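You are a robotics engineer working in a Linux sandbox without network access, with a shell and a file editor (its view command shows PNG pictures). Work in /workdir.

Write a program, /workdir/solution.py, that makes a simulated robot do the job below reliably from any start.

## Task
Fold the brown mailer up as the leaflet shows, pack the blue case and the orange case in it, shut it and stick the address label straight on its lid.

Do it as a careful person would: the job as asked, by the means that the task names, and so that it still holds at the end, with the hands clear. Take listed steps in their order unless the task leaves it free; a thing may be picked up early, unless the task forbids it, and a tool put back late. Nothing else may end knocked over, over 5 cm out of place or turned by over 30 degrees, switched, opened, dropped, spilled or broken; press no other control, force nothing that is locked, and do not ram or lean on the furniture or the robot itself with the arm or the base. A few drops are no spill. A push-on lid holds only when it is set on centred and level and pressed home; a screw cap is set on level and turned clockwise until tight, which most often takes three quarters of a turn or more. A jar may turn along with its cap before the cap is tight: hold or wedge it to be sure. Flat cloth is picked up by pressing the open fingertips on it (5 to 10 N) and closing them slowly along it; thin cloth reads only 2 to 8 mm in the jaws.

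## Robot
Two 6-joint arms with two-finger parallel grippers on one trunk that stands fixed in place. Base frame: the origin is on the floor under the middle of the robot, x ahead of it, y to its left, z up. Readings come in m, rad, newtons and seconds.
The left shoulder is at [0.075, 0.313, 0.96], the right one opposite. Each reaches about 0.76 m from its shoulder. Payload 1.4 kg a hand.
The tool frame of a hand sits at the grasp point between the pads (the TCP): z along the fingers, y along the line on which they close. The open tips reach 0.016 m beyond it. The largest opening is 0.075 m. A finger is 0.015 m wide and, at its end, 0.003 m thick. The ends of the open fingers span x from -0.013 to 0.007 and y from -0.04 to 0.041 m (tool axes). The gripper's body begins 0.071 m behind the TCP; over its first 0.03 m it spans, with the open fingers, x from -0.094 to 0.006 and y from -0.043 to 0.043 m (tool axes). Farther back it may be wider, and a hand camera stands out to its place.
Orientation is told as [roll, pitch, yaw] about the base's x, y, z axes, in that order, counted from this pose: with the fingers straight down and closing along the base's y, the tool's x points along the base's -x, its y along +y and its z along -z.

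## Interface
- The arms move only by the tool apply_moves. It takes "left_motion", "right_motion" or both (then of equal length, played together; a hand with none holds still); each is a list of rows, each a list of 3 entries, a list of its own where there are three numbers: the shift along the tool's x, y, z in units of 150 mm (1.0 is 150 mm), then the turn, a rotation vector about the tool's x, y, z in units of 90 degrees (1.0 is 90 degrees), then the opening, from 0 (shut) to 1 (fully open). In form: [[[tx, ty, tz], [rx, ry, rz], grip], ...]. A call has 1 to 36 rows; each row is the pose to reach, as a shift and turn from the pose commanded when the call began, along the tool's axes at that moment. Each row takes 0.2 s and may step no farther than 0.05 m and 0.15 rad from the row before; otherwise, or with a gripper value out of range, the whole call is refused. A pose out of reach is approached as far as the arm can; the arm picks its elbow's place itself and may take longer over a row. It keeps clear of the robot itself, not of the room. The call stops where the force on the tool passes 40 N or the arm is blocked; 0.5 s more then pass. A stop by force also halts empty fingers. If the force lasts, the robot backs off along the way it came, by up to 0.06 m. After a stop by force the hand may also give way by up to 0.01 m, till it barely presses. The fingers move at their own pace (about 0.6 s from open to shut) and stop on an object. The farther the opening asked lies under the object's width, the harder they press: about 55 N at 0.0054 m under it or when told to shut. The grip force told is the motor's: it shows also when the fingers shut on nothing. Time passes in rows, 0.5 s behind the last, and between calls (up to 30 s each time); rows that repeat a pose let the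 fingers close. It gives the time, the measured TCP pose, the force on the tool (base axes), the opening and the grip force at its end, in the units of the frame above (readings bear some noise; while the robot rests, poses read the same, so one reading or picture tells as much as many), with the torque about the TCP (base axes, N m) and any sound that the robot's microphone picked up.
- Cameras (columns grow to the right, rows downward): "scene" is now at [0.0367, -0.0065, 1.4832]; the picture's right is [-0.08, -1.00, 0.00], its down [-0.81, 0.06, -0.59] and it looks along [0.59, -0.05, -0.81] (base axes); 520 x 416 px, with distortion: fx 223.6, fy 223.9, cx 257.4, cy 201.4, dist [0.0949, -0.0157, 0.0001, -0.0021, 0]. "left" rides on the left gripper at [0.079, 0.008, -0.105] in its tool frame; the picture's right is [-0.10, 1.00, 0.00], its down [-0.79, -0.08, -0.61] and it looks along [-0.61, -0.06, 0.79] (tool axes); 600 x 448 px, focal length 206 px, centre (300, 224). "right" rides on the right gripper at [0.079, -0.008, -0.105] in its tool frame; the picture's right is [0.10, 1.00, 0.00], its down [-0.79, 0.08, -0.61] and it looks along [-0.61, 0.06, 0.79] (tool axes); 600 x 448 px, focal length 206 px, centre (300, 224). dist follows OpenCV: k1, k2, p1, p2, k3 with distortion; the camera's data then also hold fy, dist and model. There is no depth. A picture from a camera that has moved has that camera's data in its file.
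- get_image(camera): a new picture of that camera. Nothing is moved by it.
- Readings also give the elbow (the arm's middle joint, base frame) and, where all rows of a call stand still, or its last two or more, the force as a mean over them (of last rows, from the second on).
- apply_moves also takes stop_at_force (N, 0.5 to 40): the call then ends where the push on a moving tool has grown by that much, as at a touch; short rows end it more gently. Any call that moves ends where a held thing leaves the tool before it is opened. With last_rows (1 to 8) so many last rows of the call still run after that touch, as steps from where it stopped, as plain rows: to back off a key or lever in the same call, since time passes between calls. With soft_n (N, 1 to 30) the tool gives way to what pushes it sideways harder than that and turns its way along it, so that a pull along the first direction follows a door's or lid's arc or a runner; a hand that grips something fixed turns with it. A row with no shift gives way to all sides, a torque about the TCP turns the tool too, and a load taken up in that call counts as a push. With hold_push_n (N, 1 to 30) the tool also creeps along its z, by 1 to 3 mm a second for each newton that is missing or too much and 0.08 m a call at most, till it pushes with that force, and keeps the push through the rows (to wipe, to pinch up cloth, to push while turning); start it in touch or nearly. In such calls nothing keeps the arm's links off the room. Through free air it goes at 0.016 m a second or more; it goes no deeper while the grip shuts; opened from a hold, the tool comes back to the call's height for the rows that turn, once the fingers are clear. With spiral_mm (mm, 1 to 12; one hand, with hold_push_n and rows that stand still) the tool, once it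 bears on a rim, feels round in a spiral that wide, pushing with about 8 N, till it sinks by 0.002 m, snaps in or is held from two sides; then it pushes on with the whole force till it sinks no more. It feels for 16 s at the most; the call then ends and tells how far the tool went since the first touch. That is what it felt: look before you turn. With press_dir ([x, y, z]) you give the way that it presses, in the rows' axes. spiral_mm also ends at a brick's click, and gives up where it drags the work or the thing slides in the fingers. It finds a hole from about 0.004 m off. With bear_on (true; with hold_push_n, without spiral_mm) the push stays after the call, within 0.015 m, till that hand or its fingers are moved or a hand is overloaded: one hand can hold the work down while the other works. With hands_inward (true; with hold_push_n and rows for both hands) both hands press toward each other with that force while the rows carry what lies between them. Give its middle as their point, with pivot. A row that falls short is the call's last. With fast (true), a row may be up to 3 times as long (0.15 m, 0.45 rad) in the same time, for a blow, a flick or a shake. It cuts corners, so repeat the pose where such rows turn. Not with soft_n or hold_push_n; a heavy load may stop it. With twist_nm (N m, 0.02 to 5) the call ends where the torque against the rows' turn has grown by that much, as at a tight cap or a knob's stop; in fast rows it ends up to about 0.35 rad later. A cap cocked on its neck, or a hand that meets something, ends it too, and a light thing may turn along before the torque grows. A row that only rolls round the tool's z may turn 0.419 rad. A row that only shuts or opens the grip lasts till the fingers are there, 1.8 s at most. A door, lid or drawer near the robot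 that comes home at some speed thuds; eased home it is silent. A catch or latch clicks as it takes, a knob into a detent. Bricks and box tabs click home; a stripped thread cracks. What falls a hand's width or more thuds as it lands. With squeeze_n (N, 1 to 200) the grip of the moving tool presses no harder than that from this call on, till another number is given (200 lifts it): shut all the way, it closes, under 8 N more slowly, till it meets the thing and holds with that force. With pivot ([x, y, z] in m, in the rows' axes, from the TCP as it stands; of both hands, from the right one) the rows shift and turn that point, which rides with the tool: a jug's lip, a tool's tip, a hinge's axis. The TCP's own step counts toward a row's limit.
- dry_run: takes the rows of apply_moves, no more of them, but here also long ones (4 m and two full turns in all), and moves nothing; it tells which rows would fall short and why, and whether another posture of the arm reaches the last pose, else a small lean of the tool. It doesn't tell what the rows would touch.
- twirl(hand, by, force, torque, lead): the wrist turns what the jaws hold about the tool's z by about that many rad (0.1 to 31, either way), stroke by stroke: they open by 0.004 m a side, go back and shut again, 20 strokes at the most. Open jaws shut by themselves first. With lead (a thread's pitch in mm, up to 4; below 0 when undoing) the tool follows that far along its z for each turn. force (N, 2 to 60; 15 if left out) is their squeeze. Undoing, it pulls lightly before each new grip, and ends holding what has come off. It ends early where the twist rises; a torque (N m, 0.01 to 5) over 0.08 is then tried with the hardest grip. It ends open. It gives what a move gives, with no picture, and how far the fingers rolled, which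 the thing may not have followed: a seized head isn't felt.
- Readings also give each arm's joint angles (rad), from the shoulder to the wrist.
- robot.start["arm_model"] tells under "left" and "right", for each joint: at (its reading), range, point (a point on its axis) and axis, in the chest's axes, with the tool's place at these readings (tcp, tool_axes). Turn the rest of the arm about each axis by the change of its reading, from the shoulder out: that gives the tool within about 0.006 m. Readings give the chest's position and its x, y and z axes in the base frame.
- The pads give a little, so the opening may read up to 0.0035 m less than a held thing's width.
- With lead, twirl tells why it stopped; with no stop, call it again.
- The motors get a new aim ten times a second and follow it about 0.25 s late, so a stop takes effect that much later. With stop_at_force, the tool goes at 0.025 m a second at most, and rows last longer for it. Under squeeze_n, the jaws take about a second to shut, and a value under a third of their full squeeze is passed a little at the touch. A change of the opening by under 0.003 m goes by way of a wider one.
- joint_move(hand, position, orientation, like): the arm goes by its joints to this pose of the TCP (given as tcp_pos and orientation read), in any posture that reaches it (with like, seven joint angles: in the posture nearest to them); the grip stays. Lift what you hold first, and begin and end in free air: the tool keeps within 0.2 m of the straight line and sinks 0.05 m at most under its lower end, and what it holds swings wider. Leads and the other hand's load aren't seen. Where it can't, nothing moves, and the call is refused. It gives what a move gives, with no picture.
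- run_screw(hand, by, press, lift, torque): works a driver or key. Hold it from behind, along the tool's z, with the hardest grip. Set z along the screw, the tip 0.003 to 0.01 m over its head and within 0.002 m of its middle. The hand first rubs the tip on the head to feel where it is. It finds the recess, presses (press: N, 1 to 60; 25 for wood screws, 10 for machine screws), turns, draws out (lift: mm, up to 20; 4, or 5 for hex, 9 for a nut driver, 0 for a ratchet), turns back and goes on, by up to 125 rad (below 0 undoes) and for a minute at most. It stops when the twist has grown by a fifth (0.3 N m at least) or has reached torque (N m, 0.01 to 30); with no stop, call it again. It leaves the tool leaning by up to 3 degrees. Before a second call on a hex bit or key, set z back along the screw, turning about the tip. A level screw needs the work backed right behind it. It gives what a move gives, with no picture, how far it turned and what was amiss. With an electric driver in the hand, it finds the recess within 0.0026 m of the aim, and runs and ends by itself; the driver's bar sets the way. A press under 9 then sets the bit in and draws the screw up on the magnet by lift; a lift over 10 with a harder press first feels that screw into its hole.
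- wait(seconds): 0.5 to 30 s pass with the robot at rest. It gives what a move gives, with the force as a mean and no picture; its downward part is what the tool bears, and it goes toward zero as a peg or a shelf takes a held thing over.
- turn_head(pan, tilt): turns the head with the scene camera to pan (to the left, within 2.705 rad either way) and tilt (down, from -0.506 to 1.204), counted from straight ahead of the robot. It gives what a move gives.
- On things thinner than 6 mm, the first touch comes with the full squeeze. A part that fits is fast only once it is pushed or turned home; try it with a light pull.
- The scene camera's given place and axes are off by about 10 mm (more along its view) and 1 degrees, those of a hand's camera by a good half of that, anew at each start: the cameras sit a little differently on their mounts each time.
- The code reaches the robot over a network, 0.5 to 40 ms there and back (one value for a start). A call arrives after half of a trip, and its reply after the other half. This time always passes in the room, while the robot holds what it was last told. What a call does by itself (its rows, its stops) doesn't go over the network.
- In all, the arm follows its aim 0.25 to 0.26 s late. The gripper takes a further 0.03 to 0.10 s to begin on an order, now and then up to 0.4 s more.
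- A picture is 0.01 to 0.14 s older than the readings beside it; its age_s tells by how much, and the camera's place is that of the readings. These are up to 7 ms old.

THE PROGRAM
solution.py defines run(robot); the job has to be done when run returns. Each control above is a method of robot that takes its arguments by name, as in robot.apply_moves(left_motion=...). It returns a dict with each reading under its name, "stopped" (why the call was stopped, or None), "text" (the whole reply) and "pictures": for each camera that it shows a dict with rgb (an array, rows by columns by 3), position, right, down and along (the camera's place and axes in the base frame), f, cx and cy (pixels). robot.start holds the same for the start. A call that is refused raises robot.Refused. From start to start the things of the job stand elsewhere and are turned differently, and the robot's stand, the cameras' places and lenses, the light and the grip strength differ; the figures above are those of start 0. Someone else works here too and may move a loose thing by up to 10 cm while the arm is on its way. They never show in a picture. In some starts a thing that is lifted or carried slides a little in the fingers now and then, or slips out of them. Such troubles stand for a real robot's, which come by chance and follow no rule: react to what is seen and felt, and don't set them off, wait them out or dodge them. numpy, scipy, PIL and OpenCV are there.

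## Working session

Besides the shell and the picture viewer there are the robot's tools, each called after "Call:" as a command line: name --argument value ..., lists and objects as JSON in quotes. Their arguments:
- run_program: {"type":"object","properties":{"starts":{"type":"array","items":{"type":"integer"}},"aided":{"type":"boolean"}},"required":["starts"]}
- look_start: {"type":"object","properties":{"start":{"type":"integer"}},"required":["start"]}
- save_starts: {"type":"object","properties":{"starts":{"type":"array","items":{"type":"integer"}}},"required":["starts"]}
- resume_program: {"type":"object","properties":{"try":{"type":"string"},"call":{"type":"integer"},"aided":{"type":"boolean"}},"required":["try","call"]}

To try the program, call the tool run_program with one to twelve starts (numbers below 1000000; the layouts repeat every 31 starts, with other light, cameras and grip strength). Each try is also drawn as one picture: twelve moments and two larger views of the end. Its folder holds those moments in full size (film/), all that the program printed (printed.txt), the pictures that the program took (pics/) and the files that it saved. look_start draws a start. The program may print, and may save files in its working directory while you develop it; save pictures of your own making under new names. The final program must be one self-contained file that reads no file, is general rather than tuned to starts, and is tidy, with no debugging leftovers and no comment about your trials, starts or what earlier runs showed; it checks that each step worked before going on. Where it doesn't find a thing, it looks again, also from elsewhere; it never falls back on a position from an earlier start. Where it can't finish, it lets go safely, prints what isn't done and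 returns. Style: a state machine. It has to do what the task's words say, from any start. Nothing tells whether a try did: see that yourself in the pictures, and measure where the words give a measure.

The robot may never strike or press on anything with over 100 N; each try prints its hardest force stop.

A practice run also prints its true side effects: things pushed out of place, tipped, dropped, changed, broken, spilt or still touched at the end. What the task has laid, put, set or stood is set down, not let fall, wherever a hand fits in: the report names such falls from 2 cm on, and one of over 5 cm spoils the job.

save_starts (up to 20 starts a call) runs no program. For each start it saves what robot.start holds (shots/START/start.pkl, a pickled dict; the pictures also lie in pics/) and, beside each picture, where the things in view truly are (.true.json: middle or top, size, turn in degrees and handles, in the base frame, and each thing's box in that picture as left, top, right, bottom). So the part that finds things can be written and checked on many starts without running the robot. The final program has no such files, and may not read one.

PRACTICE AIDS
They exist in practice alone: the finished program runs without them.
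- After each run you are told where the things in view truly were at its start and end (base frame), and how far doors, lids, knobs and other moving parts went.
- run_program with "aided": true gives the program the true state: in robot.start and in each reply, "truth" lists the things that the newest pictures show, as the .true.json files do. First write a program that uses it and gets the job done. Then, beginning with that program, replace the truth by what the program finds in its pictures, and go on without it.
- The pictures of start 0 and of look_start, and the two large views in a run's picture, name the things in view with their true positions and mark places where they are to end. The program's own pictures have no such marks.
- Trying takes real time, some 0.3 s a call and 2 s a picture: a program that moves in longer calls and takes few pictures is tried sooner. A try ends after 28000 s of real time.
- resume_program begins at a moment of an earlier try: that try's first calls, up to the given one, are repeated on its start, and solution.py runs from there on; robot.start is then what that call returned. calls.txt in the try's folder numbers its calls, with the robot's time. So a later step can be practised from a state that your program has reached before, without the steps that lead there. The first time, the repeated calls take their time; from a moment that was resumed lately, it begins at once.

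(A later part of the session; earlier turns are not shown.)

Call:
run_program --starts '[0,1,2,3,4,6,7,8,9,10,11,12]' --aided true

```text
start 0: the program ran to its end; ended at 889 s after 526 calls; force stops 0; side effects: none; picture: runs/100_start0/film.png
truly, at the start (base frame, m): brown mailer middle [0.465, 0.047, 0.741], turned -126.0 degrees; blue case middle [0.493, 0.319, 0.748], turned 154.0 degrees; brown mailer inside top [0.468, 0.044, 0.743], turned -126.0 degrees; orange case middle [0.668, 0.281, 0.748], turned -102.0 degrees; address label middle [0.542, -0.262, 0.815], turned -116.0 degrees; brown mailer right front ear middle [0.344, 0.009, 0.741], turned to -0.0 degrees (shut 90.0, open 0.0); brown mailer right inner wall middle [0.364, -0.093, 0.741], turned to -0.0 degrees (shut 90.0, open 0.0); brown mailer right wall top middle [0.382, -0.068, 0.741], turned to -0.0 degrees (shut 90.0, open 0.0); brown mailer right outer wall middle [0.4, -0.043, 0.741], turned to -0.0 degrees (shut 90.0, open 0.0); brown mailer front wall middle [0.403, 0.092, 0.741], turned to 0.0 degrees (shut 90.0, open 0.0); brown mailer right back ear middle [0.467, -0.08, 0.741], turned to 0.0 degrees (shut 90.0, open 0.0); yellow lead middle [0.413, 0.512, 0.743]; brown mailer back wall middle [0.527, 0.001, 0.741], turned to -0.0 degrees (shut 90.0, open 0.0); yellow plug middle [0.39, 0.638, 0.747], turned 5.0 degrees; brown mailer right lid wing middle [0.535, -0.117, 0.741], turned to 0.0 degrees (shut 90.0, open 0.0); brown mailer left front ear middle [0.463, 0.173, 0.741], turned to -0.0 degrees (shut 90.0, open 0.0)
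truly, at the end (base frame, m): brown mailer middle [0.469, 0.075, 0.741], turned -80.0 degrees; blue case middle [0.462, 0.071, 0.751], turned 96.0 degrees; brown mailer inside top [0.473, 0.076, 0.743], turned -80.0 degrees; orange case middle [0.466, 0.122, 0.751], turned -76.0 degrees; address label middle [0.542, -0.262, 0.815], turned -116.0 degrees; yellow lead middle [0.413, 0.512, 0.743]; green lead middle [0.497, 0.512, 0.743]; yellow plug middle [0.39, 0.638, 0.747], turned 5.0 degrees; yellow plug middle [0.436, 0.638, 0.747], turned 1.0 degrees; brown mailer left lid wing middle [0.499, 0.152, 0.846], turned to 94.4 degrees (shut 90.0, open 0.0); brown mailer left wall top middle [0.454, 0.154, 0.797], turned to 77.6 degrees (shut 90.0, open 0.0); green plug middle [0.474, 0.638, 0.747], turned 177.0 degrees; brown mailer left inner wall middle [0.455, 0.15, 0.771], turned to 101.4 degrees (shut 90.0, open 0.0); brown mailer left back ear middle [0.486, 0.16, 0.77], turned to 89.3 degrees (shut 90.0, open 0.0); label feeder middle [0.585, -0.282, 0.777], turned -116.0 degrees; green plug middle [0.52, 0.638, 0.747], turned 1.0 degrees
truly, parts that move: brown mailer right front ear turns from 90 (shut) to 0 (open) degrees: -0 at the start, -0 to 154.9 on the way, 89.3 at the end; brown mailer right inner wall turns from 90 (shut) to 0 (open) degrees: -0 at the start, -0 to 111.3 on the way, 99.1 at the end; brown mailer right wall top turns from 90 (shut) to 0 (open) degrees: -0 at the start, -0.1 to 86.1 on the way, 80 at the end; brown mailer right outer wall turns from 90 (shut) to 0 (open) degrees: -0 at the start, -2.3 to 91.1 on the way, 89.5 at the end; brown mailer front wall turns from 90 (shut) to 0 (open) degrees: 0 at the start, -5.1 to 90.8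 on the way, 81.6 at the end; brown mailer right back ear turns from 90 (shut) to 0 (open) degrees: 0 at the start, -4.8 to 156.6 on the way, 89.3 at the end; brown mailer back wall turns from 90 (shut) to 0 (open) degrees: -0 at the start, -0.4 to 140.1 on the way, 81.7 at the end; brown mailer right lid wing turns from 90 (shut) to 0 (open) degrees: 0 at the start, 0 to 172 on the way, 98.5 at the end
Stopped, as the right hand missed the tuck flap. Not done: lid, label.

start 1: the program ran to its end; ended at 761 s after 440 calls; force stops 0; side effects: none; picture: runs/100_start1/film.png
truly, at the start (base frame, m): brown mailer middle [0.378, 0.051, 0.741], turned -121.0 degrees; blue case middle [0.606, 0.287, 0.748], turned -146.0 degrees; brown mailer inside top [0.381, 0.049, 0.743], turned -121.0 degrees; orange case middle [0.436, 0.377, 0.748], turned -43.0 degrees; address label middle [0.479, -0.222, 0.815], turned -105.0 degrees; brown mailer right wall top middle [0.304, -0.07, 0.741], turned to -0.0 degrees (shut 90.0, open 0.0); brown mailer right inner wall middle [0.288, -0.096, 0.741], turned to -0.0 degrees (shut 90.0, open 0.0); brown mailer right outer wall middle [0.32, -0.044, 0.741], turned to -0.0 degrees (shut 90.0, open 0.0); brown mailer right front ear middle [0.261, 0.004, 0.741], turned to -0.0 degrees (shut 90.0, open 0.0); brown mailer left front ear middle [0.367, 0.177, 0.741], turned to -0.0 degrees (shut 90.0, open 0.0); brown mailer right back ear middle [0.39, -0.075, 0.741], turned to 0.0 degrees (shut 90.0, open 0.0); brown mailer front wall middle [0.313, 0.091, 0.741], turned to 0.0 degrees (shut 90.0, open 0.0); brown mailer left wall top middle [0.452, 0.172, 0.741], turned to -0.0 degrees (shut 90.0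, open 0.0); brown mailer left outer wall middle [0.436, 0.146, 0.741], turned to -0.0 degrees (shut 90.0, open 0.0); brown mailer left inner wall middle [0.468, 0.197, 0.741], turned to -0.0 degrees (shut 90.0, open 0.0); brown mailer back wall middle [0.444, 0.011, 0.741], turned to -0.0 degrees (shut 90.0, open 0.0)
truly, at the end (base frame, m): brown mailer middle [0.481, 0.079, 0.741], turned -81.0 degrees; blue case middle [0.48, 0.13, 0.751], turned -82.0 degrees; brown mailer inside top [0.485, 0.079, 0.743], turned -81.0 degrees; orange case middle [0.486, 0.077, 0.751], turned -77.0 degrees; address label middle [0.479, -0.222, 0.815], turned -105.0 degrees; yellow lead middle [0.313, 0.562, 0.743]; green lead middle [0.397, 0.562, 0.743]; green knurled adaptor middle [0.46, -0.625, 0.767], turned -90.0 degrees; brown mailer left lid wing middle [0.527, 0.179, 0.844], turned to 1.3 degrees (shut 90.0, open 0.0); brown mailer left wall top middle [0.468, 0.158, 0.797], turned to 81.4 degrees (shut 90.0, open 0.0); yellow plug middle [0.29, 0.688, 0.747], turned 5.0 degrees; yellow plug middle [0.336, 0.688, 0.747], turned 1.0 degrees; label feeder middle [0.526, -0.234, 0.777], turned -105.0 degrees; green plug middle [0.374, 0.688, 0.747], turned 178.0 degrees; brown mailer left outer wall middle [0.468, 0.161, 0.769], turned to 89.5 degrees (shut 90.0, open 0.0); brown mailer left inner wall middle [0.469, 0.154, 0.771], turned to 97.7 degrees (shut 90.0, open 0.0)
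truly, parts that move: brown mailer right wall top turns from 90 (shut) to 0 (open) degrees: -0 at the start, -0 to 87.7 on the way, 81.1 at the end; brown mailer right inner wall turns from 90 (shut) to 0 (open) degrees: -0 at the start, -0 to 107.6 on the way, 98 at the end; brown mailer right outer wall turns from 90 (shut) to 0 (open) degrees: -0 at the start, -1.7 to 91.1 on the way, 89.5 at the end; brown mailer right front ear turns from 90 (shut) to 0 (open) degrees: -0 at the start, -0 to 156.9 on the way, 89.3 at the end; brown mailer left front ear turns from 90 (shut) to 0 (open) degrees: -0 at the start, -1 to 158.6 on the way, 89.3 at the end; brown mailer right back ear turns from 90 (shut) to 0 (open) degrees: 0 at the start, -4.9 to 157.5 on the way, 89.3 at the end; brown mailer front wall turns from 90 (shut) to 0 (open) degrees: 0 at the start, -3.2 to 90.7 on the way, 82 at the end; brown mailer left wall top turns from 90 (shut) to 0 (open) degrees: -0 at the start, -2.6 to 91.6 on the way, 81.4 at the end
Stopped, as the left hand missed the tuck flap. Not done: lid, label.

start 2: the program ran to its end; ended at 719 s after 411 calls; force stops 0; side effects: none; picture: runs/100_start2/film.png
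truly, at the start (base frame, m): brown mailer middle [0.382, 0.059, 0.741], turned -106.0 degrees; blue case middle [0.427, 0.284, 0.748], turned 76.0 degrees; brown mailer inside top [0.385, 0.058, 0.743], turned -106.0 degrees; orange case middle [0.24, 0.156, 0.748], turned -120.0 degrees; address label middle [0.509, -0.315, 0.815], turned -77.0 degrees; brown mailer right inner wall middle [0.334, -0.106, 0.741], turned to -0.0 degrees (shut 90.0, open 0.0); brown mailer right wall top middle [0.342, -0.077, 0.741], turned to -0.0 degrees (shut 90.0, open 0.0); brown mailer left front ear middle [0.337, 0.178, 0.741], turned to -0.0 degrees (shut 90.0, open 0.0); brown mailer right outer wall middle [0.351, -0.047, 0.741], turned to -0.0 degrees (shut 90.0, open 0.0); brown mailer right front ear middle [0.281, -0.017, 0.741], turned to -0.0 degrees (shut 90.0, open 0.0); brown mailer left wall top middle [0.421, 0.195, 0.741], turned to -0.0 degrees (shut 90.0, open 0.0); brown mailer left inner wall middle [0.43, 0.224, 0.741], turned to -0.0 degrees (shut 90.0, open 0.0); brown mailer left outer wall middle [0.413, 0.166, 0.741], turned to -0.0 degrees (shut 90.0, open 0.0); brown mailer right back ear middle [0.426, -0.059, 0.741], turned to 0.0 degrees (shut 90.0, open 0.0); brown mailer front wall middle [0.308, 0.081, 0.741], turned to 0.0 degrees (shut 90.0, open 0.0); brown mailer left back ear middle [0.482, 0.135, 0.741], turned to 0.0 degrees (shut 90.0, open 0.0)
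truly, at the end (base frame, m): brown mailer middle [0.467, -0.005, 0.741], turned -78.0 degrees; blue case middle [0.467, -0.029, 0.751], turned 96.0 degrees; brown mailer inside top [0.471, -0.005, 0.743], turned -78.0 degrees; orange case middle [0.457, 0.025, 0.751], turned -81.0 degrees; address label middle [0.509, -0.315, 0.815], turned -77.0 degrees; yellow lead middle [0.263, 0.462, 0.743]; green lead middle [0.347, 0.462, 0.743]; yellow plug middle [0.286, 0.588, 0.747], turned 1.0 degrees; green plug middle [0.324, 0.588, 0.747], turned 177.0 degrees; yellow plug middle [0.24, 0.588, 0.747], turned 5.0 degrees; green plug middle [0.37, 0.588, 0.747], turned 1.0 degrees; label feeder middle [0.556, -0.305, 0.777], turned -77.0 degrees; green knurled adaptor middle [0.41, -0.725, 0.767], turned -90.0 degrees; brown mailer left lid wing middle [0.506, 0.097, 0.844], turned to 0.3 degrees (shut 90.0, open 0.0); brown mailer right front ear middle [0.452, -0.09, 0.77], turned to 89.3 degrees (shut 90.0, open 0.0); brown mailer left wall top middle [0.45, 0.073, 0.797], turned to 82.4 degrees (shut 90.0, open 0.0)
truly, parts that move: brown mailer right inner wall turns from 90 (shut) to 0 (open) degrees: -0 at the start, -0 to 111.6 on the way, 99.2 at the end; brown mailer right wall top turns from 90 (shut) to 0 (open) degrees: -0 at the start, -0.1 to 88.1 on the way, 79.9 at the end; brown mailer left front ear turns from 90 (shut) to 0 (open) degrees: -0 at the start, -1.5 to 153.5 on the way, 89.3 at the end; brown mailer right outer wall turns from 90 (shut) to 0 (open) degrees: -0 at the start, -1.7 to 91.4 on the way, 89.5 at the end; brown mailer right front ear turns from 90 (shut) to 0 (open) degrees: -0 at the start, -0 to 164.4 on the way, 89.3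 at the end; brown mailer left wall top turns from 90 (shut) to 0 (open) degrees: -0 at the start, -4.5 to 93 on the way, 82.4 at the end; brown mailer left inner wall turns from 90 (shut) to 0 (open) degrees: -0 at the start, -6.2 to 108.8 on the way, 96.8 at the end; brown mailer left outer wall turns from 90 (shut) to 0 (open) degrees: -0 at the start, -0.4 to 90.5 on the way, 89.4 at the end
Stopped, as the left hand missed the tuck flap. Not done: lid, label.

start 3: the program ran to its end; ended at 619 s after 337 calls; force stops 0; side effects: none; picture: runs/100_start3/film.png
truly, at the start (base frame, m): brown mailer middle [0.417, -0.071, 0.741], turned -56.0 degrees; blue case middle [0.37, 0.2, 0.748], turned -42.0 degrees; brown mailer inside top [0.421, -0.068, 0.743], turned -56.0 degrees; orange case middle [0.567, 0.16, 0.748], turned 106.0 degrees; address label middle [0.553, -0.394, 0.815], turned -61.0 degrees; brown mailer left inner wall middle [0.322, 0.072, 0.741], turned to -0.0 degrees (shut 90.0, open 0.0); brown mailer left wall top middle [0.338, 0.047, 0.741], turned to -0.0 degrees (shut 90.0, open 0.0); brown mailer left outer wall middle [0.356, 0.022, 0.741], turned to -0.0 degrees (shut 90.0, open 0.0); brown mailer left back ear middle [0.424, 0.056, 0.741], turned to 0.0 degrees (shut 90.0, open 0.0); brown mailer left front ear middle [0.298, -0.028, 0.741], turned to -0.0 degrees (shut 90.0, open 0.0); brown mailer front wall middle [0.354, -0.113, 0.741], turned to 0.0 degrees (shut 90.0, open 0.0); brown mailer left lid wing middle [0.493, 0.091, 0.741], turned to 0.0 degrees (shut 90.0, open 0.0); brown mailer right front ear middle [0.411, -0.197, 0.741], turned to -0.0 degrees (shut 90.0, open 0.0); brown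 mailer back wall middle [0.481, -0.028, 0.741], turned to -0.0 degrees (shut 90.0, open 0.0); brown mailer right outer wall middle [0.479, -0.163, 0.741], turned to -0.0 degrees (shut 90.0, open 0.0); brown mailer lid middle [0.544, 0.014, 0.741], turned to -0.0 degrees (shut 90.0, open 0.0)
truly, at the end (base frame, m): brown mailer middle [0.458, 0.062, 0.741], turned -72.0 degrees; blue case middle [0.461, 0.041, 0.751], turned -77.0 degrees; brown mailer inside top [0.462, 0.063, 0.743], turned -72.0 degrees; orange case middle [0.443, 0.093, 0.751], turned 107.0 degrees; address label middle [0.553, -0.394, 0.815], turned -61.0 degrees; yellow lead middle [0.363, 0.412, 0.743]; yellow plug middle [0.34, 0.538, 0.747], turned 5.0 degrees; yellow plug middle [0.386, 0.538, 0.747], turned 1.0 degrees; green lead middle [0.447, 0.412, 0.743]; green plug middle [0.424, 0.538, 0.747], turned 177.0 degrees; green plug middle [0.47, 0.538, 0.747], turned 1.0 degrees; brown mailer left lid wing middle [0.489, 0.168, 0.844], turned to 1.2 degrees (shut 90.0, open 0.0); brown mailer left wall top middle [0.434, 0.138, 0.797], turned to 79.8 degrees (shut 90.0, open 0.0); label feeder middle [0.595, -0.371, 0.777], turned -61.0 degrees; brown mailer left front ear middle [0.403, 0.128, 0.77], turned to 89.3 degrees (shut 90.0, open 0.0); brown mailer left outer wall middle [0.433, 0.141, 0.769], turned to 89.5 degrees (shut 90.0, open 0.0)
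truly, parts that move: brown mailer left inner wall turns from 90 (shut) to 0 (open) degrees: -0 at the start, -0 to 109.7 on the way, 99.3 at the end; brown mailer left wall top turns from 90 (shut) to 0 (open) degrees: -0 at the start, -2.1 to 91.9 on the way, 79.8 at the end; brown mailer left outer wall turns from 90 (shut) to 0 (open) degrees: -0 at the start, -0 to 90.5 on the way, 89.5 at the end; brown mailer left back ear turns from 90 (shut) to 0 (open) degrees: 0 at the start, -4.4 to 162.4 on the way, 89.3 at the end; brown mailer left front ear turns from 90 (shut) to 0 (open) degrees: -0 at the start, -0.9 to 152.6 on the way, 89.3 at the end; brown mailer front wall turns from 90 (shut) to 0 (open) degrees: 0 at the start, -4.1 to 90.4 on the way, 81.7 at the end; brown mailer left lid wing turns from 90 (shut) to 0 (open) degrees: 0 at the start, 0 to 2.6 on the way, 1.2 at the end; brown mailer right front ear turns from 90 (shut) to 0 (open) degrees: -0 at the start, -0 to 151.3 on the way, 89.3 at the end
Stopped, as the left hand missed the tuck flap. Not done: lid, label.

start 4: the program ran to its end; ended at 636 s after 361 calls; force stops 0; side effects: none; picture: runs/100_start4/film.png
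truly, at the start (base frame, m): brown mailer middle [0.353, 0.104, 0.741], turned -111.0 degrees; blue case middle [0.313, 0.351, 0.748], turned -69.0 degrees; brown mailer inside top [0.356, 0.102, 0.743], turned -111.0 degrees; orange case middle [0.542, 0.278, 0.748], turned -74.0 degrees; address label middle [0.406, -0.263, 0.815], turned -56.0 degrees; brown mailer right inner wall middle [0.291, -0.057, 0.741], turned to -0.0 degrees (shut 90.0, open 0.0); brown mailer right wall top middle [0.302, -0.029, 0.741], turned to -0.0 degrees (shut 90.0, open 0.0); brown mailer right outer wall middle [0.313, 0.0, 0.741], turned to -0.0 degrees (shut 90.0, open 0.0); brown mailer right front ear middle [0.246, 0.036, 0.741], turned to -0.0 degrees (shut 90.0, open 0.0); brown mailer left inner wall middle [0.414, 0.264, 0.741], turned to -0.0 degrees (shut 90.0, open 0.0); brown mailer left wall top middle [0.403, 0.236, 0.741], turned to -0.0 degrees (shut 90.0, open 0.0); brown mailer right back ear middle [0.387, -0.018, 0.741], turned to 0.0 degrees (shut 90.0, open 0.0); brown mailer left front ear middle [0.318, 0.225, 0.741], turned to -0.0 degrees (shut 90.0, open 0.0); brown mailer left outer wall middle [0.392, 0.207, 0.741], turned to -0.0 degrees (shut 90.0, open 0.0); brown mailer front wall middle [0.281, 0.131, 0.741], turned to 0.0 degrees (shut 90.0, open 0.0); brown mailer back wall middle [0.425, 0.076, 0.741], turned to -0.0 degrees (shut 90.0, open 0.0)
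truly, at the end (base frame, m): brown mailer middle [0.46, 0.014, 0.741], turned -71.0 degrees; blue case middle [0.448, 0.041, 0.751], turned -71.0 degrees; brown mailer inside top [0.464, 0.015, 0.743], turned -71.0 degrees; orange case middle [0.475, -0.014, 0.751], turned -69.0 degrees; address label middle [0.406, -0.263, 0.815], turned -56.0 degrees; yellow lead middle [0.313, 0.562, 0.743]; green lead middle [0.397, 0.562, 0.743]; label feeder middle [0.446, -0.237, 0.777], turned -56.0 degrees; green knurled adaptor middle [0.46, -0.625, 0.767], turned -90.0 degrees; yellow plug middle [0.29, 0.688, 0.747], turned 5.0 degrees; yellow plug middle [0.336, 0.688, 0.747], turned 1.0 degrees; green plug middle [0.374, 0.688, 0.747], turned 177.0 degrees; brown mailer left lid wing middle [0.488, 0.12, 0.844], turned to 1.2 degrees (shut 90.0, open 0.0); green plug middle [0.42, 0.688, 0.747], turned 1.0 degrees; brown mailer left wall top middle [0.434, 0.09, 0.797], turned to 80.6 degrees (shut 90.0, open 0.0); brown mailer left outer wall middle [0.433, 0.093, 0.769], turned to 89.5 degrees (shut 90.0, open 0.0)
truly, parts that move: brown mailer right inner wall turns from 90 (shut) to 0 (open) degrees: -0 at the start, -0 to 106.1 on the way, 100.2 at the end; brown mailer right wall top turns from 90 (shut) to 0 (open) degrees: -0 at the start, -0 to 85.1 on the way, 79 at the end; brown mailer right outer wall turns from 90 (shut) to 0 (open) degrees: -0 at the start, -2.4 to 91.4 on the way, 89.5 at the end; brown mailer right front ear turns from 90 (shut) to 0 (open) degrees: -0 at the start, -0.9 to 158.5 on the way, 89.3 at the end; brown mailer left inner wall turns from 90 (shut) to 0 (open) degrees: -0 at the start, -2.3 to 108.5 on the way, 98.6 at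 the end; brown mailer left wall top turns from 90 (shut) to 0 (open) degrees: -0 at the start, -1.7 to 92 on the way, 80.6 at the end; brown mailer right back ear turns from 90 (shut) to 0 (open) degrees: 0 at the start, -4.6 to 153 on the way, 89.3 at the end; brown mailer left front ear turns from 90 (shut) to 0 (open) degrees: -0 at the start, -0.9 to 154.9 on the way, 89.3 at the end
Stopped, as the left hand missed the tuck flap. Not done: lid, label.

start 6: the program ran to its end; ended at 596 s after 343 calls; force stops 0; side effects: none; picture: runs/100_start6/film.png
truly, at the start (base frame, m): brown mailer middle [0.394, 0.131, 0.741], turned -153.0 degrees; blue case middle [0.527, 0.323, 0.748], turned -1.0 degrees; brown mailer inside top [0.396, 0.128, 0.743], turned -153.0 degrees; orange case middle [0.42, 0.329, 0.748], turned -82.0 degrees; address label middle [0.481, -0.253, 0.815], turned -62.0 degrees; brown mailer right back ear middle [0.339, 0.017, 0.741], turned to 0.0 degrees (shut 90.0, open 0.0); brown mailer right inner wall middle [0.242, 0.052, 0.741], turned to -0.0 degrees (shut 90.0, open 0.0); brown mailer right wall top middle [0.268, 0.066, 0.741], turned to -0.0 degrees (shut 90.0, open 0.0); brown mailer right lid wing middle [0.383, -0.047, 0.741], turned to 0.0 degrees (shut 90.0, open 0.0); brown mailer front wall middle [0.359, 0.199, 0.741], turned to 0.0 degrees (shut 90.0, open 0.0); brown mailer right outer wall middle [0.296, 0.08, 0.741], turned to -0.0 degrees (shut 90.0, open 0.0); brown mailer right front ear middle [0.27, 0.151, 0.741], turned to -0.0 degrees (shut 90.0, open 0.0); brown mailer left front ear middle [0.45, 0.245, 0.741], turned to -0.0 degrees (shut 90.0, open 0.0); brown mailer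 back wall middle [0.43, 0.063, 0.741], turned to -0.0 degrees (shut 90.0, open 0.0); brown mailer lid middle [0.465, -0.004, 0.741], turned to -0.0 degrees (shut 90.0, open 0.0); brown mailer left outer wall middle [0.493, 0.182, 0.741], turned to -0.0 degrees (shut 90.0, open 0.0)
truly, at the end (base frame, m): brown mailer middle [0.443, 0.071, 0.741], turned -77.0 degrees; blue case middle [0.446, 0.046, 0.751], turned -79.0 degrees; brown mailer inside top [0.447, 0.072, 0.743], turned -77.0 degrees; orange case middle [0.437, 0.104, 0.751], turned -80.0 degrees; address label middle [0.481, -0.253, 0.815], turned -62.0 degrees; yellow lead middle [0.263, 0.562, 0.743]; green lead middle [0.347, 0.562, 0.743]; green knurled adaptor middle [0.41, -0.625, 0.767], turned -90.0 degrees; brown mailer left lid wing middle [0.481, 0.174, 0.844], turned to 1.3 degrees (shut 90.0, open 0.0); brown mailer left wall top middle [0.425, 0.149, 0.797], turned to 79.6 degrees (shut 90.0, open 0.0); yellow plug middle [0.286, 0.688, 0.747], turned 1.0 degrees; green plug middle [0.324, 0.688, 0.747], turned 178.0 degrees; yellow plug middle [0.24, 0.688, 0.747], turned 5.0 degrees; green plug middle [0.37, 0.688, 0.747], turned 1.0 degrees; label feeder middle [0.524, -0.231, 0.777], turned -62.0 degrees; brown mailer left inner wall middle [0.426, 0.145, 0.771], turned to 99.6 degrees (shut 90.0, open 0.0)
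truly, parts that move: brown mailer right back ear turns from 90 (shut) to 0 (open) degrees: 0 at the start, -4.9 to 156.8 on the way, 89.3 at the end; brown mailer right inner wall turns from 90 (shut) to 0 (open) degrees: -0 at the start, -0 to 108.8 on the way, 100.6 at the end; brown mailer right wall top turns from 90 (shut) to 0 (open) degrees: -0 at the start, -0 to 85.6 on the way, 78.5 at the end; brown mailer right lid wing turns from 90 (shut) to 0 (open) degrees: 0 at the start, -0.1 to 1.2 on the way, 0.9 at the end; brown mailer front wall turns from 90 (shut) to 0 (open) degrees: 0 at the start, -5.2 to 90.7 on the way, 81.9 at the end; brown mailer right outer wall turns from 90 (shut) to 0 (open) degrees: -0 at the start, -1.6 to 91.4 on the way, 89.5 at the end; brown mailer right front ear turns from 90 (shut) to 0 (open) degrees: -0 at the start, -0 to 158.5 on the way, 89.3 at the end; brown mailer left front ear turns from 90 (shut) to 0 (open) degrees: -0 at the start, -1.3 to 150.1 on the way, 89.3 at the end
Stopped, as the left hand missed the tuck flap. Not done: lid, label.

start 7: the program ran to its end; ended at 755 s after 415 calls; force stops 0; side effects: none; picture: runs/100_start7/film.png
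truly, at the start (base frame, m): brown mailer middle [0.357, 0.062, 0.741], turned -103.0 degrees; blue case middle [0.523, 0.387, 0.748], turned 136.0 degrees; brown mailer inside top [0.361, 0.061, 0.743], turned -103.0 degrees; orange case middle [0.364, 0.343, 0.748], turned -129.0 degrees; address label middle [0.464, -0.254, 0.815], turned -99.0 degrees; brown mailer right front ear middle [0.26, -0.019, 0.741], turned to -0.0 degrees (shut 90.0, open 0.0); brown mailer left front ear middle [0.307, 0.178, 0.741], turned to -0.0 degrees (shut 90.0, open 0.0); brown mailer right outer wall middle [0.332, -0.046, 0.741], turned to -0.0 degrees (shut 90.0, open 0.0); brown mailer right wall top middle [0.324, -0.076, 0.741], turned to -0.0 degrees (shut 90.0, open 0.0); brown mailer left wall top middle [0.39, 0.2, 0.741], turned to -0.0 degrees (shut 90.0, open 0.0); brown mailer left inner wall middle [0.396, 0.229, 0.741], turned to -0.0 degrees (shut 90.0, open 0.0); brown mailer right inner wall middle [0.318, -0.105, 0.741], turned to -0.0 degrees (shut 90.0, open 0.0); brown mailer left outer wall middle [0.382, 0.17, 0.741], turned to -0.0 degrees (shut 90.0, open 0.0); brown mailer front wall middle [0.282, 0.079, 0.741], turned to 0.0 degrees (shut 90.0, open 0.0); brown mailer right back ear middle [0.407, -0.054, 0.741], turned to 0.0 degrees (shut 90.0, open 0.0); brown mailer left back ear middle [0.454, 0.143, 0.741], turned to 0.0 degrees (shut 90.0, open 0.0)
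truly, at the end (base frame, m): brown mailer middle [0.462, 0.163, 0.741], turned -85.0 degrees; blue case middle [0.461, 0.136, 0.751], turned 92.0 degrees; brown mailer inside top [0.466, 0.163, 0.743], turned -85.0 degrees; orange case middle [0.465, 0.194, 0.751], turned -87.0 degrees; address label middle [0.464, -0.254, 0.815], turned -99.0 degrees; yellow lead middle [0.313, 0.562, 0.743]; green lead middle [0.397, 0.562, 0.743]; brown mailer left wall top middle [0.455, 0.243, 0.797], turned to 81.1 degrees (shut 90.0, open 0.0); brown mailer left lid wing middle [0.499, 0.236, 0.846], turned to 97.4 degrees (shut 90.0, open 0.0); brown mailer left outer wall middle [0.455, 0.246, 0.769], turned to 89.4 degrees (shut 90.0, open 0.0); brown mailer left inner wall middle [0.455, 0.239, 0.771], turned to 98.1 degrees (shut 90.0, open 0.0); brown mailer left back ear middle [0.487, 0.245, 0.77], turned to 89.3 degrees (shut 90.0, open 0.0); label feeder middle [0.511, -0.261, 0.777], turned -99.0 degrees; green knurled adaptor middle [0.46, -0.625, 0.767], turned -90.0 degrees; brown mailer tuck flap middle [0.529, 0.168, 0.915], turned to 10.2 degrees (shut 90.0, open 0.0); yellow plug middle [0.29, 0.688, 0.747], turned 5.0 degrees
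truly, parts that move: brown mailer right front ear turns from 90 (shut) to 0 (open) degrees: -0 at the start, -0 to 160.5 on the way, 89.3 at the end; brown mailer left front ear turns from 90 (shut) to 0 (open) degrees: -0 at the start, -1 to 155.9 on the way, 89.3 at the end; brown mailer right outer wall turns from 90 (shut) to 0 (open) degrees: -0 at the start, -1.5 to 91.1 on the way, 89.4 at the end; brown mailer right wall top turns from 90 (shut) to 0 (open) degrees: -0 at the start, -0 to 87.1 on the way, 81.5 at the end; brown mailer left wall top turns from 90 (shut) to 0 (open) degrees: -0 at the start, -1.5 to 91.6 on the way, 81.1 at the end; brown mailer left inner wall turns from 90 (shut) to 0 (open) degrees: -0 at the start, -2.2 to 110.6 on the way, 98.1 at the end; brown mailer right inner wall turns from 90 (shut) to 0 (open) degrees: -0 at the start, -0 to 111.5 on the way, 97.6 at the end; brown mailer left outer wall turns from 90 (shut) to 0 (open) degrees: -0 at the start, -0 to 90.5 on the way, 89.4 at the end
Stopped, as the left hand missed the tuck flap. Not done: lid, label.

start 8: the program ran to its end; ended at 475 s after 268 calls; force stops 0; side effects: none; picture: runs/100_start8/film.png
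truly, at the start (base frame, m): brown mailer middle [0.374, 0.108, 0.741], turned -141.0 degrees; blue case middle [0.391, 0.335, 0.748], turned -32.0 degrees; brown mailer inside top [0.376, 0.105, 0.743], turned -141.0 degrees; orange case middle [0.56, 0.272, 0.748], turned -86.0 degrees; address label middle [0.348, -0.263, 0.815], turned -53.0 degrees; brown mailer right inner wall middle [0.24, 0.0, 0.741], turned to -0.0 degrees (shut 90.0, open 0.0); brown mailer right wall top middle [0.264, 0.019, 0.741], turned to -0.0 degrees (shut 90.0, open 0.0); brown mailer left front ear middle [0.405, 0.231, 0.741], turned to -0.0 degrees (shut 90.0, open 0.0); brown mailer right back ear middle [0.343, -0.014, 0.741], turned to 0.0 degrees (shut 90.0, open 0.0); brown mailer right outer wall middle [0.288, 0.038, 0.741], turned to -0.0 degrees (shut 90.0, open 0.0); brown mailer front wall middle [0.326, 0.168, 0.741], turned to 0.0 degrees (shut 90.0, open 0.0); brown mailer right lid wing middle [0.399, -0.068, 0.741], turned to 0.0 degrees (shut 90.0, open 0.0); brown mailer left outer wall middle [0.46, 0.178, 0.741], turned to -0.0 degrees (shut 90.0, open 0.0); brown mailer right front ear middle [0.248, 0.103, 0.741], turned to -0.0 degrees (shut 90.0, open 0.0); brown mailer left wall top middle [0.484, 0.198, 0.741], turned to -0.0 degrees (shut 90.0, open 0.0); brown mailer left inner wall middle [0.507, 0.216, 0.741], turned to -0.0 degrees (shut 90.0, open 0.0)
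truly, at the end (base frame, m): brown mailer middle [0.354, 0.221, 0.741], turned -63.0 degrees; blue case middle [0.453, 0.382, 0.748], turned -90.0 degrees; brown mailer inside top [0.358, 0.223, 0.743], turned -63.0 degrees; orange case middle [0.591, 0.323, 0.748], turned -90.0 degrees; address label middle [0.348, -0.263, 0.815], turned -53.0 degrees; brown mailer left lid wing middle [0.369, 0.331, 0.844], turned to 1.3 degrees (shut 90.0, open 0.0); brown mailer tuck flap middle [0.419, 0.254, 0.914], turned to -0.3 degrees (shut 90.0, open 0.0); brown mailer left wall top middle [0.318, 0.292, 0.797], turned to 80.6 degrees (shut 90.0, open 0.0); brown mailer lid middle [0.411, 0.25, 0.844], turned to 0.1 degrees (shut 90.0, open 0.0); brown mailer left back ear middle [0.346, 0.307, 0.77], turned to 89.3 degrees (shut 90.0, open 0.0); brown mailer left outer wall middle [0.316, 0.295, 0.769], turned to 89.5 degrees (shut 90.0, open 0.0); brown mailer left inner wall middle [0.319, 0.289, 0.771], turned to 98.6 degrees (shut 90.0, open 0.0); yellow lead middle [0.313, 0.562, 0.743]; green lead middle [0.397, 0.562, 0.743]; brown mailer back wall middle [0.402, 0.245, 0.769], turned to 82.2 degrees (shut 90.0, open 0.0); label feeder middle [0.386, -0.234, 0.777], turned -53.0 degrees
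truly, parts that move: brown mailer right inner wall turns from 90 (shut) to 0 (open) degrees: -0 at the start, -0.1 to 0.6 on the way, 0.4 at the end; brown mailer right wall top turns from 90 (shut) to 0 (open) degrees: -0 at the start, -0.1 to 0.8 on the way, 0.6 at the end; brown mailer left front ear turns from 90 (shut) to 0 (open) degrees: -0 at the start, -0.9 to 155.1 on the way, 89.3 at the end; brown mailer right back ear turns from 90 (shut) to 0 (open) degrees: 0 at the start, -4.7 to 158.5 on the way, 88.9 at the end; brown mailer right outer wall turns from 90 (shut) to 0 (open) degrees: -0 at the start, -1.5 to 2.4 on the way, 0.6 at the end; brown mailer front wall turns from 90 (shut) to 0 (open) degrees: 0 at the start, -2.9 to 91.1 on the way, 81.8 at the end; brown mailer right lid wing turns from 90 (shut) to 0 (open) degrees: 0 at the start, 0 to 1.1 on the way, 0.9 at the end; brown mailer left outer wall turns from 90 (shut) to 0 (open) degrees: -0 at the start, -0 to 90.5 on the way, 89.5 at the end
Stopped, as a move was stopped: out of reach. Not done: right side, blue case, orange case, lid, label.

start 9: the program ran to its end; ended at 403 s after 220 calls; force stops 0; side effects: none; picture: runs/100_start9/film.png
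truly, at the start (base frame, m): brown mailer middle [0.457, 0.099, 0.741], turned 145.0 degrees; blue case middle [0.371, 0.362, 0.748], turned 110.0 degrees; brown mailer inside top [0.455, 0.095, 0.743], turned 145.0 degrees; orange case middle [0.615, 0.362, 0.748], turned -58.0 degrees; address label middle [0.435, -0.241, 0.815], turned -66.0 degrees; brown mailer right lid wing middle [0.294, 0.026, 0.741], turned to 0.0 degrees (shut 90.0, open 0.0); brown mailer right front ear middle [0.418, 0.219, 0.741], turned to -0.0 degrees (shut 90.0, open 0.0); brown mailer right inner wall middle [0.317, 0.197, 0.741], turned to -0.0 degrees (shut 90.0, open 0.0); brown mailer right wall top middle [0.341, 0.18, 0.741], turned to -0.0 degrees (shut 90.0, open 0.0); brown mailer tuck flap middle [0.328, -0.085, 0.741], turned to -0.0 degrees (shut 90.0, open 0.0); brown mailer right outer wall middle [0.366, 0.162, 0.741], turned to -0.0 degrees (shut 90.0, open 0.0); brown mailer lid middle [0.37, -0.026, 0.741], turned to -0.0 degrees (shut 90.0, open 0.0); brown mailer right back ear middle [0.331, 0.095, 0.741], turned to 0.0 degrees (shut 90.0, open 0.0); brown mailer back wall middle [0.413, 0.035, 0.741], turned to -0.0 degrees (shut 90.0, open 0.0); brown mailer front wall middle [0.501, 0.161, 0.741], turned to 0.0 degrees (shut 90.0, open 0.0); brown mailer left lid wing middle [0.445, -0.079, 0.741], turned to 0.0 degrees (shut 90.0, open 0.0)
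truly, at the end (base frame, m): brown mailer middle [0.463, 0.015, 0.789], turned -109.0 degrees; blue case middle [0.57, 0.429, 0.748], turned 91.0 degrees; brown mailer inside top [0.466, 0.014, 0.786], turned -109.0 degrees; orange case middle [0.615, 0.362, 0.748], turned -58.0 degrees; address label middle [0.435, -0.241, 0.815], turned -66.0 degrees; yellow lead middle [0.313, 0.562, 0.743]; green lead middle [0.397, 0.562, 0.743]; label feeder middle [0.479, -0.222, 0.777], turned -66.0 degrees; green knurled adaptor middle [0.46, -0.625, 0.767], turned -90.0 degrees; brown mailer right inner wall middle [0.407, -0.148, 0.789], turned to 0.1 degrees (shut 90.0, open 0.0); yellow plug middle [0.29, 0.688, 0.747], turned 5.0 degrees; yellow plug middle [0.336, 0.688, 0.747], turned 1.0 degrees; green plug middle [0.374, 0.688, 0.747], turned 178.0 degrees; brown mailer right wall top middle [0.417, -0.12, 0.789], turned to 0.2 degrees (shut 90.0, open 0.0); brown mailer right front ear middle [0.431, -0.081, 0.858], turned to -0.3 degrees (shut 90.0, open 0.0); green plug middle [0.42, 0.688, 0.747], turned 1.0 degrees
truly, parts that move: brown mailer right lid wing turns from 90 (shut) to 0 (open) degrees: 0 at the start, -0.1 to 1.4 on the way, 1.2 at the end; brown mailer right front ear turns from 90 (shut) to 0 (open) degrees: -0 at the start, -0.3 to 0.3 on the way, -0.3 at the end; brown mailer right inner wall turns from 90 (shut) to 0 (open) degrees: -0 at the start, -0 to 0.2 on the way, 0.1 at the end; brown mailer right wall top turns from 90 (shut) to 0 (open) degrees: -0 at the start, -0.1 to 0.4 on the way, 0.2 at the end; brown mailer tuck flap turns from 90 (shut) to 0 (open) degrees: -0 at the start, -0 to 0.9 on the way, 0.9 at the end; brown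 mailer right outer wall turns from 90 (shut) to 0 (open) degrees: -0 at the start, -1.9 to 1.6 on the way, 0.3 at the end; brown mailer lid turns from 90 (shut) to 0 (open) degrees: -0 at the start, -0.1 to 11.8 on the way, 0.2 at the end; brown mailer right back ear turns from 90 (shut) to 0 (open) degrees: 0 at the start, -4.9 to 1.1 on the way, 0.3 at the end
Stopped, as the left hand has no room at the left wing. Not done: left side, right side, blue case, orange case, lid, label.

start 10: the program ran to its end; ended at 686 s after 376 calls; force stops 0; side effects: none; picture: runs/100_start10/film.png
truly, at the start (base frame, m): brown mailer middle [0.409, 0.022, 0.741], turned 121.0 degrees; blue case middle [0.261, 0.353, 0.748], turned 8.0 degrees; brown mailer inside top [0.405, 0.02, 0.743], turned 121.0 degrees; orange case middle [0.492, 0.355, 0.748], turned 94.0 degrees; address label middle [0.358, -0.253, 0.815], turned -71.0 degrees; brown mailer lid middle [0.278, -0.057, 0.741], turned to -0.0 degrees (shut 90.0, open 0.0); brown mailer tuck flap middle [0.217, -0.093, 0.741], turned to -0.0 degrees (shut 90.0, open 0.0); brown mailer back wall middle [0.343, -0.018, 0.741], turned to -0.0 degrees (shut 90.0, open 0.0); brown mailer right lid wing middle [0.231, 0.022, 0.741], turned to 0.0 degrees (shut 90.0, open 0.0); brown mailer right inner wall middle [0.321, 0.169, 0.741], turned to -0.0 degrees (shut 90.0, open 0.0); brown mailer left lid wing middle [0.325, -0.135, 0.741], turned to 0.0 degrees (shut 90.0, open 0.0); brown mailer right back ear middle [0.292, 0.07, 0.741], turned to 0.0 degrees (shut 90.0, open 0.0); brown mailer right wall top middle [0.336, 0.144, 0.741], turned to -0.0 degrees (shut 90.0, open 0.0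); brown mailer left back ear middle [0.396, -0.104, 0.741], turned to 0.0 degrees (shut 90.0, open 0.0); brown mailer right outer wall middle [0.352, 0.117, 0.741], turned to -0.0 degrees (shut 90.0, open 0.0); brown mailer right front ear middle [0.422, 0.148, 0.741], turned to -0.0 degrees (shut 90.0, open 0.0)
truly, at the end (base frame, m): brown mailer middle [0.46, 0.067, 0.741], turned -72.0 degrees; blue case middle [0.464, 0.04, 0.751], turned -74.0 degrees; brown mailer inside top [0.464, 0.068, 0.743], turned -72.0 degrees; orange case middle [0.45, 0.093, 0.751], turned 109.0 degrees; address label middle [0.358, -0.253, 0.815], turned -71.0 degrees; green lead middle [0.347, 0.562, 0.743]; yellow lead middle [0.263, 0.562, 0.743]; label feeder middle [0.404, -0.238, 0.777], turned -71.0 degrees; green knurled adaptor middle [0.41, -0.625, 0.767], turned -90.0 degrees; brown mailer left lid wing middle [0.49, 0.173, 0.844], turned to 1.3 degrees (shut 90.0, open 0.0); brown mailer left wall top middle [0.436, 0.143, 0.797], turned to 80.8 degrees (shut 90.0, open 0.0); yellow plug middle [0.286, 0.688, 0.747], turned 1.0 degrees; green plug middle [0.324, 0.688, 0.747], turned 177.0 degrees; green plug middle [0.37, 0.688, 0.747], turned 1.0 degrees; yellow knurled adaptor middle [0.53, -0.625, 0.767], turned -90.0 degrees; brown mailer left inner wall middle [0.437, 0.14, 0.771], turned to 98.3 degrees (shut 90.0, open 0.0)
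truly, parts that move: brown mailer lid turns from 90 (shut) to 0 (open) degrees: -0 at the start, -0 to 11.5 on the way, 1.1 at the end; brown mailer tuck flap turns from 90 (shut) to 0 (open) degrees: -0 at the start, -0 to 9.6 on the way, 6.5 at the end; brown mailer back wall turns from 90 (shut) to 0 (open) degrees: -0 at the start, -0 to 139.9 on the way, 82.9 at the end; brown mailer right lid wing turns from 90 (shut) to 0 (open) degrees: 0 at the start, -0.1 to 1.1 on the way, 0.9 at the end; brown mailer right inner wall turns from 90 (shut) to 0 (open) degrees: -0 at the start, -0 to 106.6 on the way, 100 at the end; brown mailer left lid wing turns from 90 (shut) to 0 (open) degrees: 0 at the start, 0 to 7.9 on the way, 1.3 at the end; brown mailer right back ear turns from 90 (shut) to 0 (open) degrees: 0 at the start, -4.8 to 152.2 on the way, 89.3 at the end; brown mailer right wall top turns from 90 (shut) to 0 (open) degrees: -0 at the start, -0 to 86.2 on the way, 79.1 at the end
Stopped, as the left hand missed the tuck flap. Not done: lid, label.

start 11: the program ran to its end; ended at 507 s after 266 calls; force stops 0; side effects: none; picture: runs/100_start11/film.png
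truly, at the start (base frame, m): brown mailer middle [0.414, 0.058, 0.741], turned 37.0 degrees; blue case middle [0.458, 0.371, 0.748], turned -168.0 degrees; brown mailer inside top [0.412, 0.062, 0.743], turned 37.0 degrees; orange case middle [0.652, 0.268, 0.748], turned 16.0 degrees; address label middle [0.445, -0.245, 0.815], turned -93.0 degrees; brown mailer tuck flap middle [0.28, 0.238, 0.741], turned to -0.0 degrees (shut 90.0, open 0.0); brown mailer left wall top middle [0.3, -0.027, 0.741], turned to -0.0 degrees (shut 90.0, open 0.0); brown mailer left inner wall middle [0.276, -0.045, 0.741], turned to -0.0 degrees (shut 90.0, open 0.0); brown mailer left front ear middle [0.378, -0.063, 0.741], turned to -0.0 degrees (shut 90.0, open 0.0); brown mailer left outer wall middle [0.325, -0.008, 0.741], turned to -0.0 degrees (shut 90.0, open 0.0); brown mailer lid middle [0.322, 0.18, 0.741], turned to -0.0 degrees (shut 90.0, open 0.0); brown mailer right lid wing middle [0.396, 0.236, 0.741], turned to 0.0 degrees (shut 90.0, open 0.0); brown mailer left back ear middle [0.288, 0.058, 0.741], turned to 0.0 degrees (shut 90.0, open 0.0); brown mailer left lid wing middle [0.249, 0.125, 0.741], turned to 0.0 degrees (shut 90.0, open 0.0); brown mailer back wall middle [0.368, 0.12, 0.741], turned to -0.0 degrees (shut 90.0, open 0.0); brown mailer front wall middle [0.46, -0.003, 0.741], turned to 0.0 degrees (shut 90.0, open 0.0)
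truly, at the end (base frame, m): brown mailer middle [0.456, 0.041, 0.741], turned -66.0 degrees; blue case middle [0.458, 0.371, 0.748], turned -167.0 degrees; brown mailer inside top [0.46, 0.043, 0.743], turned -66.0 degrees; orange case middle [0.652, 0.268, 0.748], turned 16.0 degrees; address label middle [0.445, -0.245, 0.815], turned -93.0 degrees; yellow lead middle [0.363, 0.562, 0.743]; green lead middle [0.447, 0.562, 0.743]; label feeder middle [0.493, -0.248, 0.777], turned -93.0 degrees; brown mailer left inner wall middle [0.404, 0.158, 0.789], turned to 58.9 degrees (shut 90.0, open 0.0); brown mailer left lid wing middle [0.485, 0.154, 0.842], turned to 1.4 degrees (shut 90.0, open 0.0); brown mailer left wall top middle [0.4, 0.167, 0.762], turned to 38.6 degrees (shut 90.0, open 0.0); yellow plug middle [0.34, 0.688, 0.747], turned 5.0 degrees; green knurled adaptor middle [0.51, -0.625, 0.767], turned -90.0 degrees; yellow plug middle [0.386, 0.688, 0.747], turned 1.0 degrees; green plug middle [0.424, 0.688, 0.747], turned 177.0 degrees; brown mailer left outer wall middle [0.412, 0.142, 0.75], turned to 18.2 degrees (shut 90.0, open 0.0)
truly, parts that move: brown mailer tuck flap turns from 90 (shut) to 0 (open) degrees: -0 at the start, -0 to 1.3 on the way, 1.3 at the end; brown mailer left wall top turns from 90 (shut) to 0 (open) degrees: -0 at the start, -2 to 87.8 on the way, 38.6 at the end; brown mailer left inner wall turns from 90 (shut) to 0 (open) degrees: -0 at the start, -2.2 to 112.2 on the way, 58.9 at the end; brown mailer left front ear turns from 90 (shut) to 0 (open) degrees: -0 at the start, -0.8 to 156.7 on the way, 88.8 at the end; brown mailer left outer wall turns from 90 (shut) to 0 (open) degrees: -0 at the start, -0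 to 90.5 on the way, 18.2 at the end; brown mailer lid turns from 90 (shut) to 0 (open) degrees: -0 at the start, -0 to 11.9 on the way, 0.9 at the end; brown mailer right lid wing turns from 90 (shut) to 0 (open) degrees: 0 at the start, 0 to 1.2 on the way, 0.9 at the end; brown mailer left back ear turns from 90 (shut) to 0 (open) degrees: 0 at the start, -5.1 to 159.3 on the way, 89.6 at the end
Stopped, as the left side didn't roll over. Not done: left side, right side, blue case, orange case, lid, label.

start 12: the program ran to its end; ended at 660 s after 372 calls; force stops 0; side effects: none; picture: runs/100_start12/film.png
truly, at the start (base frame, m): brown mailer middle [0.38, 0.001, 0.741], turned -118.0 degrees; blue case middle [0.309, 0.281, 0.748], turned 117.0 degrees; brown mailer inside top [0.383, -0.001, 0.743], turned -118.0 degrees; orange case middle [0.427, 0.333, 0.748], turned 79.0 degrees; address label middle [0.48, -0.281, 0.815], turned -79.0 degrees; brown mailer right front ear middle [0.265, -0.053, 0.741], turned to -0.0 degrees (shut 90.0, open 0.0); brown mailer right wall top middle [0.313, -0.125, 0.741], turned to -0.0 degrees (shut 90.0, open 0.0); brown mailer right outer wall middle [0.328, -0.097, 0.741], turned to -0.0 degrees (shut 90.0, open 0.0); brown mailer right inner wall middle [0.299, -0.151, 0.741], turned to -0.0 degrees (shut 90.0, open 0.0); brown mailer left front ear middle [0.36, 0.126, 0.741], turned to -0.0 degrees (shut 90.0, open 0.0); brown mailer front wall middle [0.312, 0.037, 0.741], turned to 0.0 degrees (shut 90.0, open 0.0); brown mailer right back ear middle [0.399, -0.124, 0.741], turned to 0.0 degrees (shut 90.0, open 0.0); brown mailer left outer wall middle [0.431, 0.099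, 0.741], turned to -0.0 degrees (shut 90.0, open 0.0); brown mailer left wall top middle [0.446, 0.126, 0.741], turned to -0.0 degrees (shut 90.0, open 0.0); brown mailer left inner wall middle [0.46, 0.153, 0.741], turned to -0.0 degrees (shut 90.0, open 0.0); brown mailer back wall middle [0.448, -0.035, 0.741], turned to -0.0 degrees (shut 90.0, open 0.0)
truly, at the end (base frame, m): brown mailer middle [0.482, 0.085, 0.741], turned -80.0 degrees; blue case middle [0.484, 0.085, 0.751], turned -79.0 degrees; brown mailer inside top [0.486, 0.086, 0.743], turned -80.0 degrees; orange case middle [0.48, 0.129, 0.751], turned 101.0 degrees; address label middle [0.48, -0.281, 0.815], turned -79.0 degrees; yellow lead middle [0.313, 0.512, 0.743]; green lead middle [0.397, 0.512, 0.743]; yellow plug middle [0.29, 0.638, 0.747], turned 5.0 degrees; yellow plug middle [0.336, 0.638, 0.747], turned 1.0 degrees; green plug middle [0.374, 0.638, 0.747], turned 177.0 degrees; green plug middle [0.42, 0.638, 0.747], turned 1.0 degrees; label feeder middle [0.527, -0.272, 0.777], turned -79.0 degrees; brown mailer left lid wing middle [0.524, 0.187, 0.844], turned to 1.3 degrees (shut 90.0, open 0.0); brown mailer left wall top middle [0.467, 0.164, 0.797], turned to 80.1 degrees (shut 90.0, open 0.0); brown mailer left front ear middle [0.436, 0.158, 0.77], turned to 89.3 degrees (shut 90.0, open 0.0); brown mailer left outer wall middle [0.467, 0.168, 0.769], turned to 89.5 degrees (shut 90.0, open 0.0)
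truly, parts that move: brown mailer right front ear turns from 90 (shut) to 0 (open) degrees: -0 at the start, -0 to 159 on the way, 89.3 at the end; brown mailer right wall top turns from 90 (shut) to 0 (open) degrees: -0 at the start, -0 to 86.3 on the way, 81.2 at the end; brown mailer right outer wall turns from 90 (shut) to 0 (open) degrees: -0 at the start, -1.9 to 91.6 on the way, 89.5 at the end; brown mailer right inner wall turns from 90 (shut) to 0 (open) degrees: -0 at the start, -0 to 109.1 on the way, 97.9 at the end; brown mailer left front ear turns from 90 (shut) to 0 (open) degrees: -0 at the start, -1.5 to 156.1 on the way, 89.3 at the end; brown mailer front wall turns from 90 (shut) to 0 (open) degrees: 0 at the start, -5.1 to 89.3 on the way, 81.8 at the end; brown mailer right back ear turns from 90 (shut) to 0 (open) degrees: 0 at the start, -5.1 to 154.6 on the way, 89.3 at the end; brown mailer left outer wall turns from 90 (shut) to 0 (open) degrees: -0 at the start, -0 to 90.5 on the way, 89.5 at the end
Stopped, as the left hand missed the tuck flap. Not done: lid, label.
```

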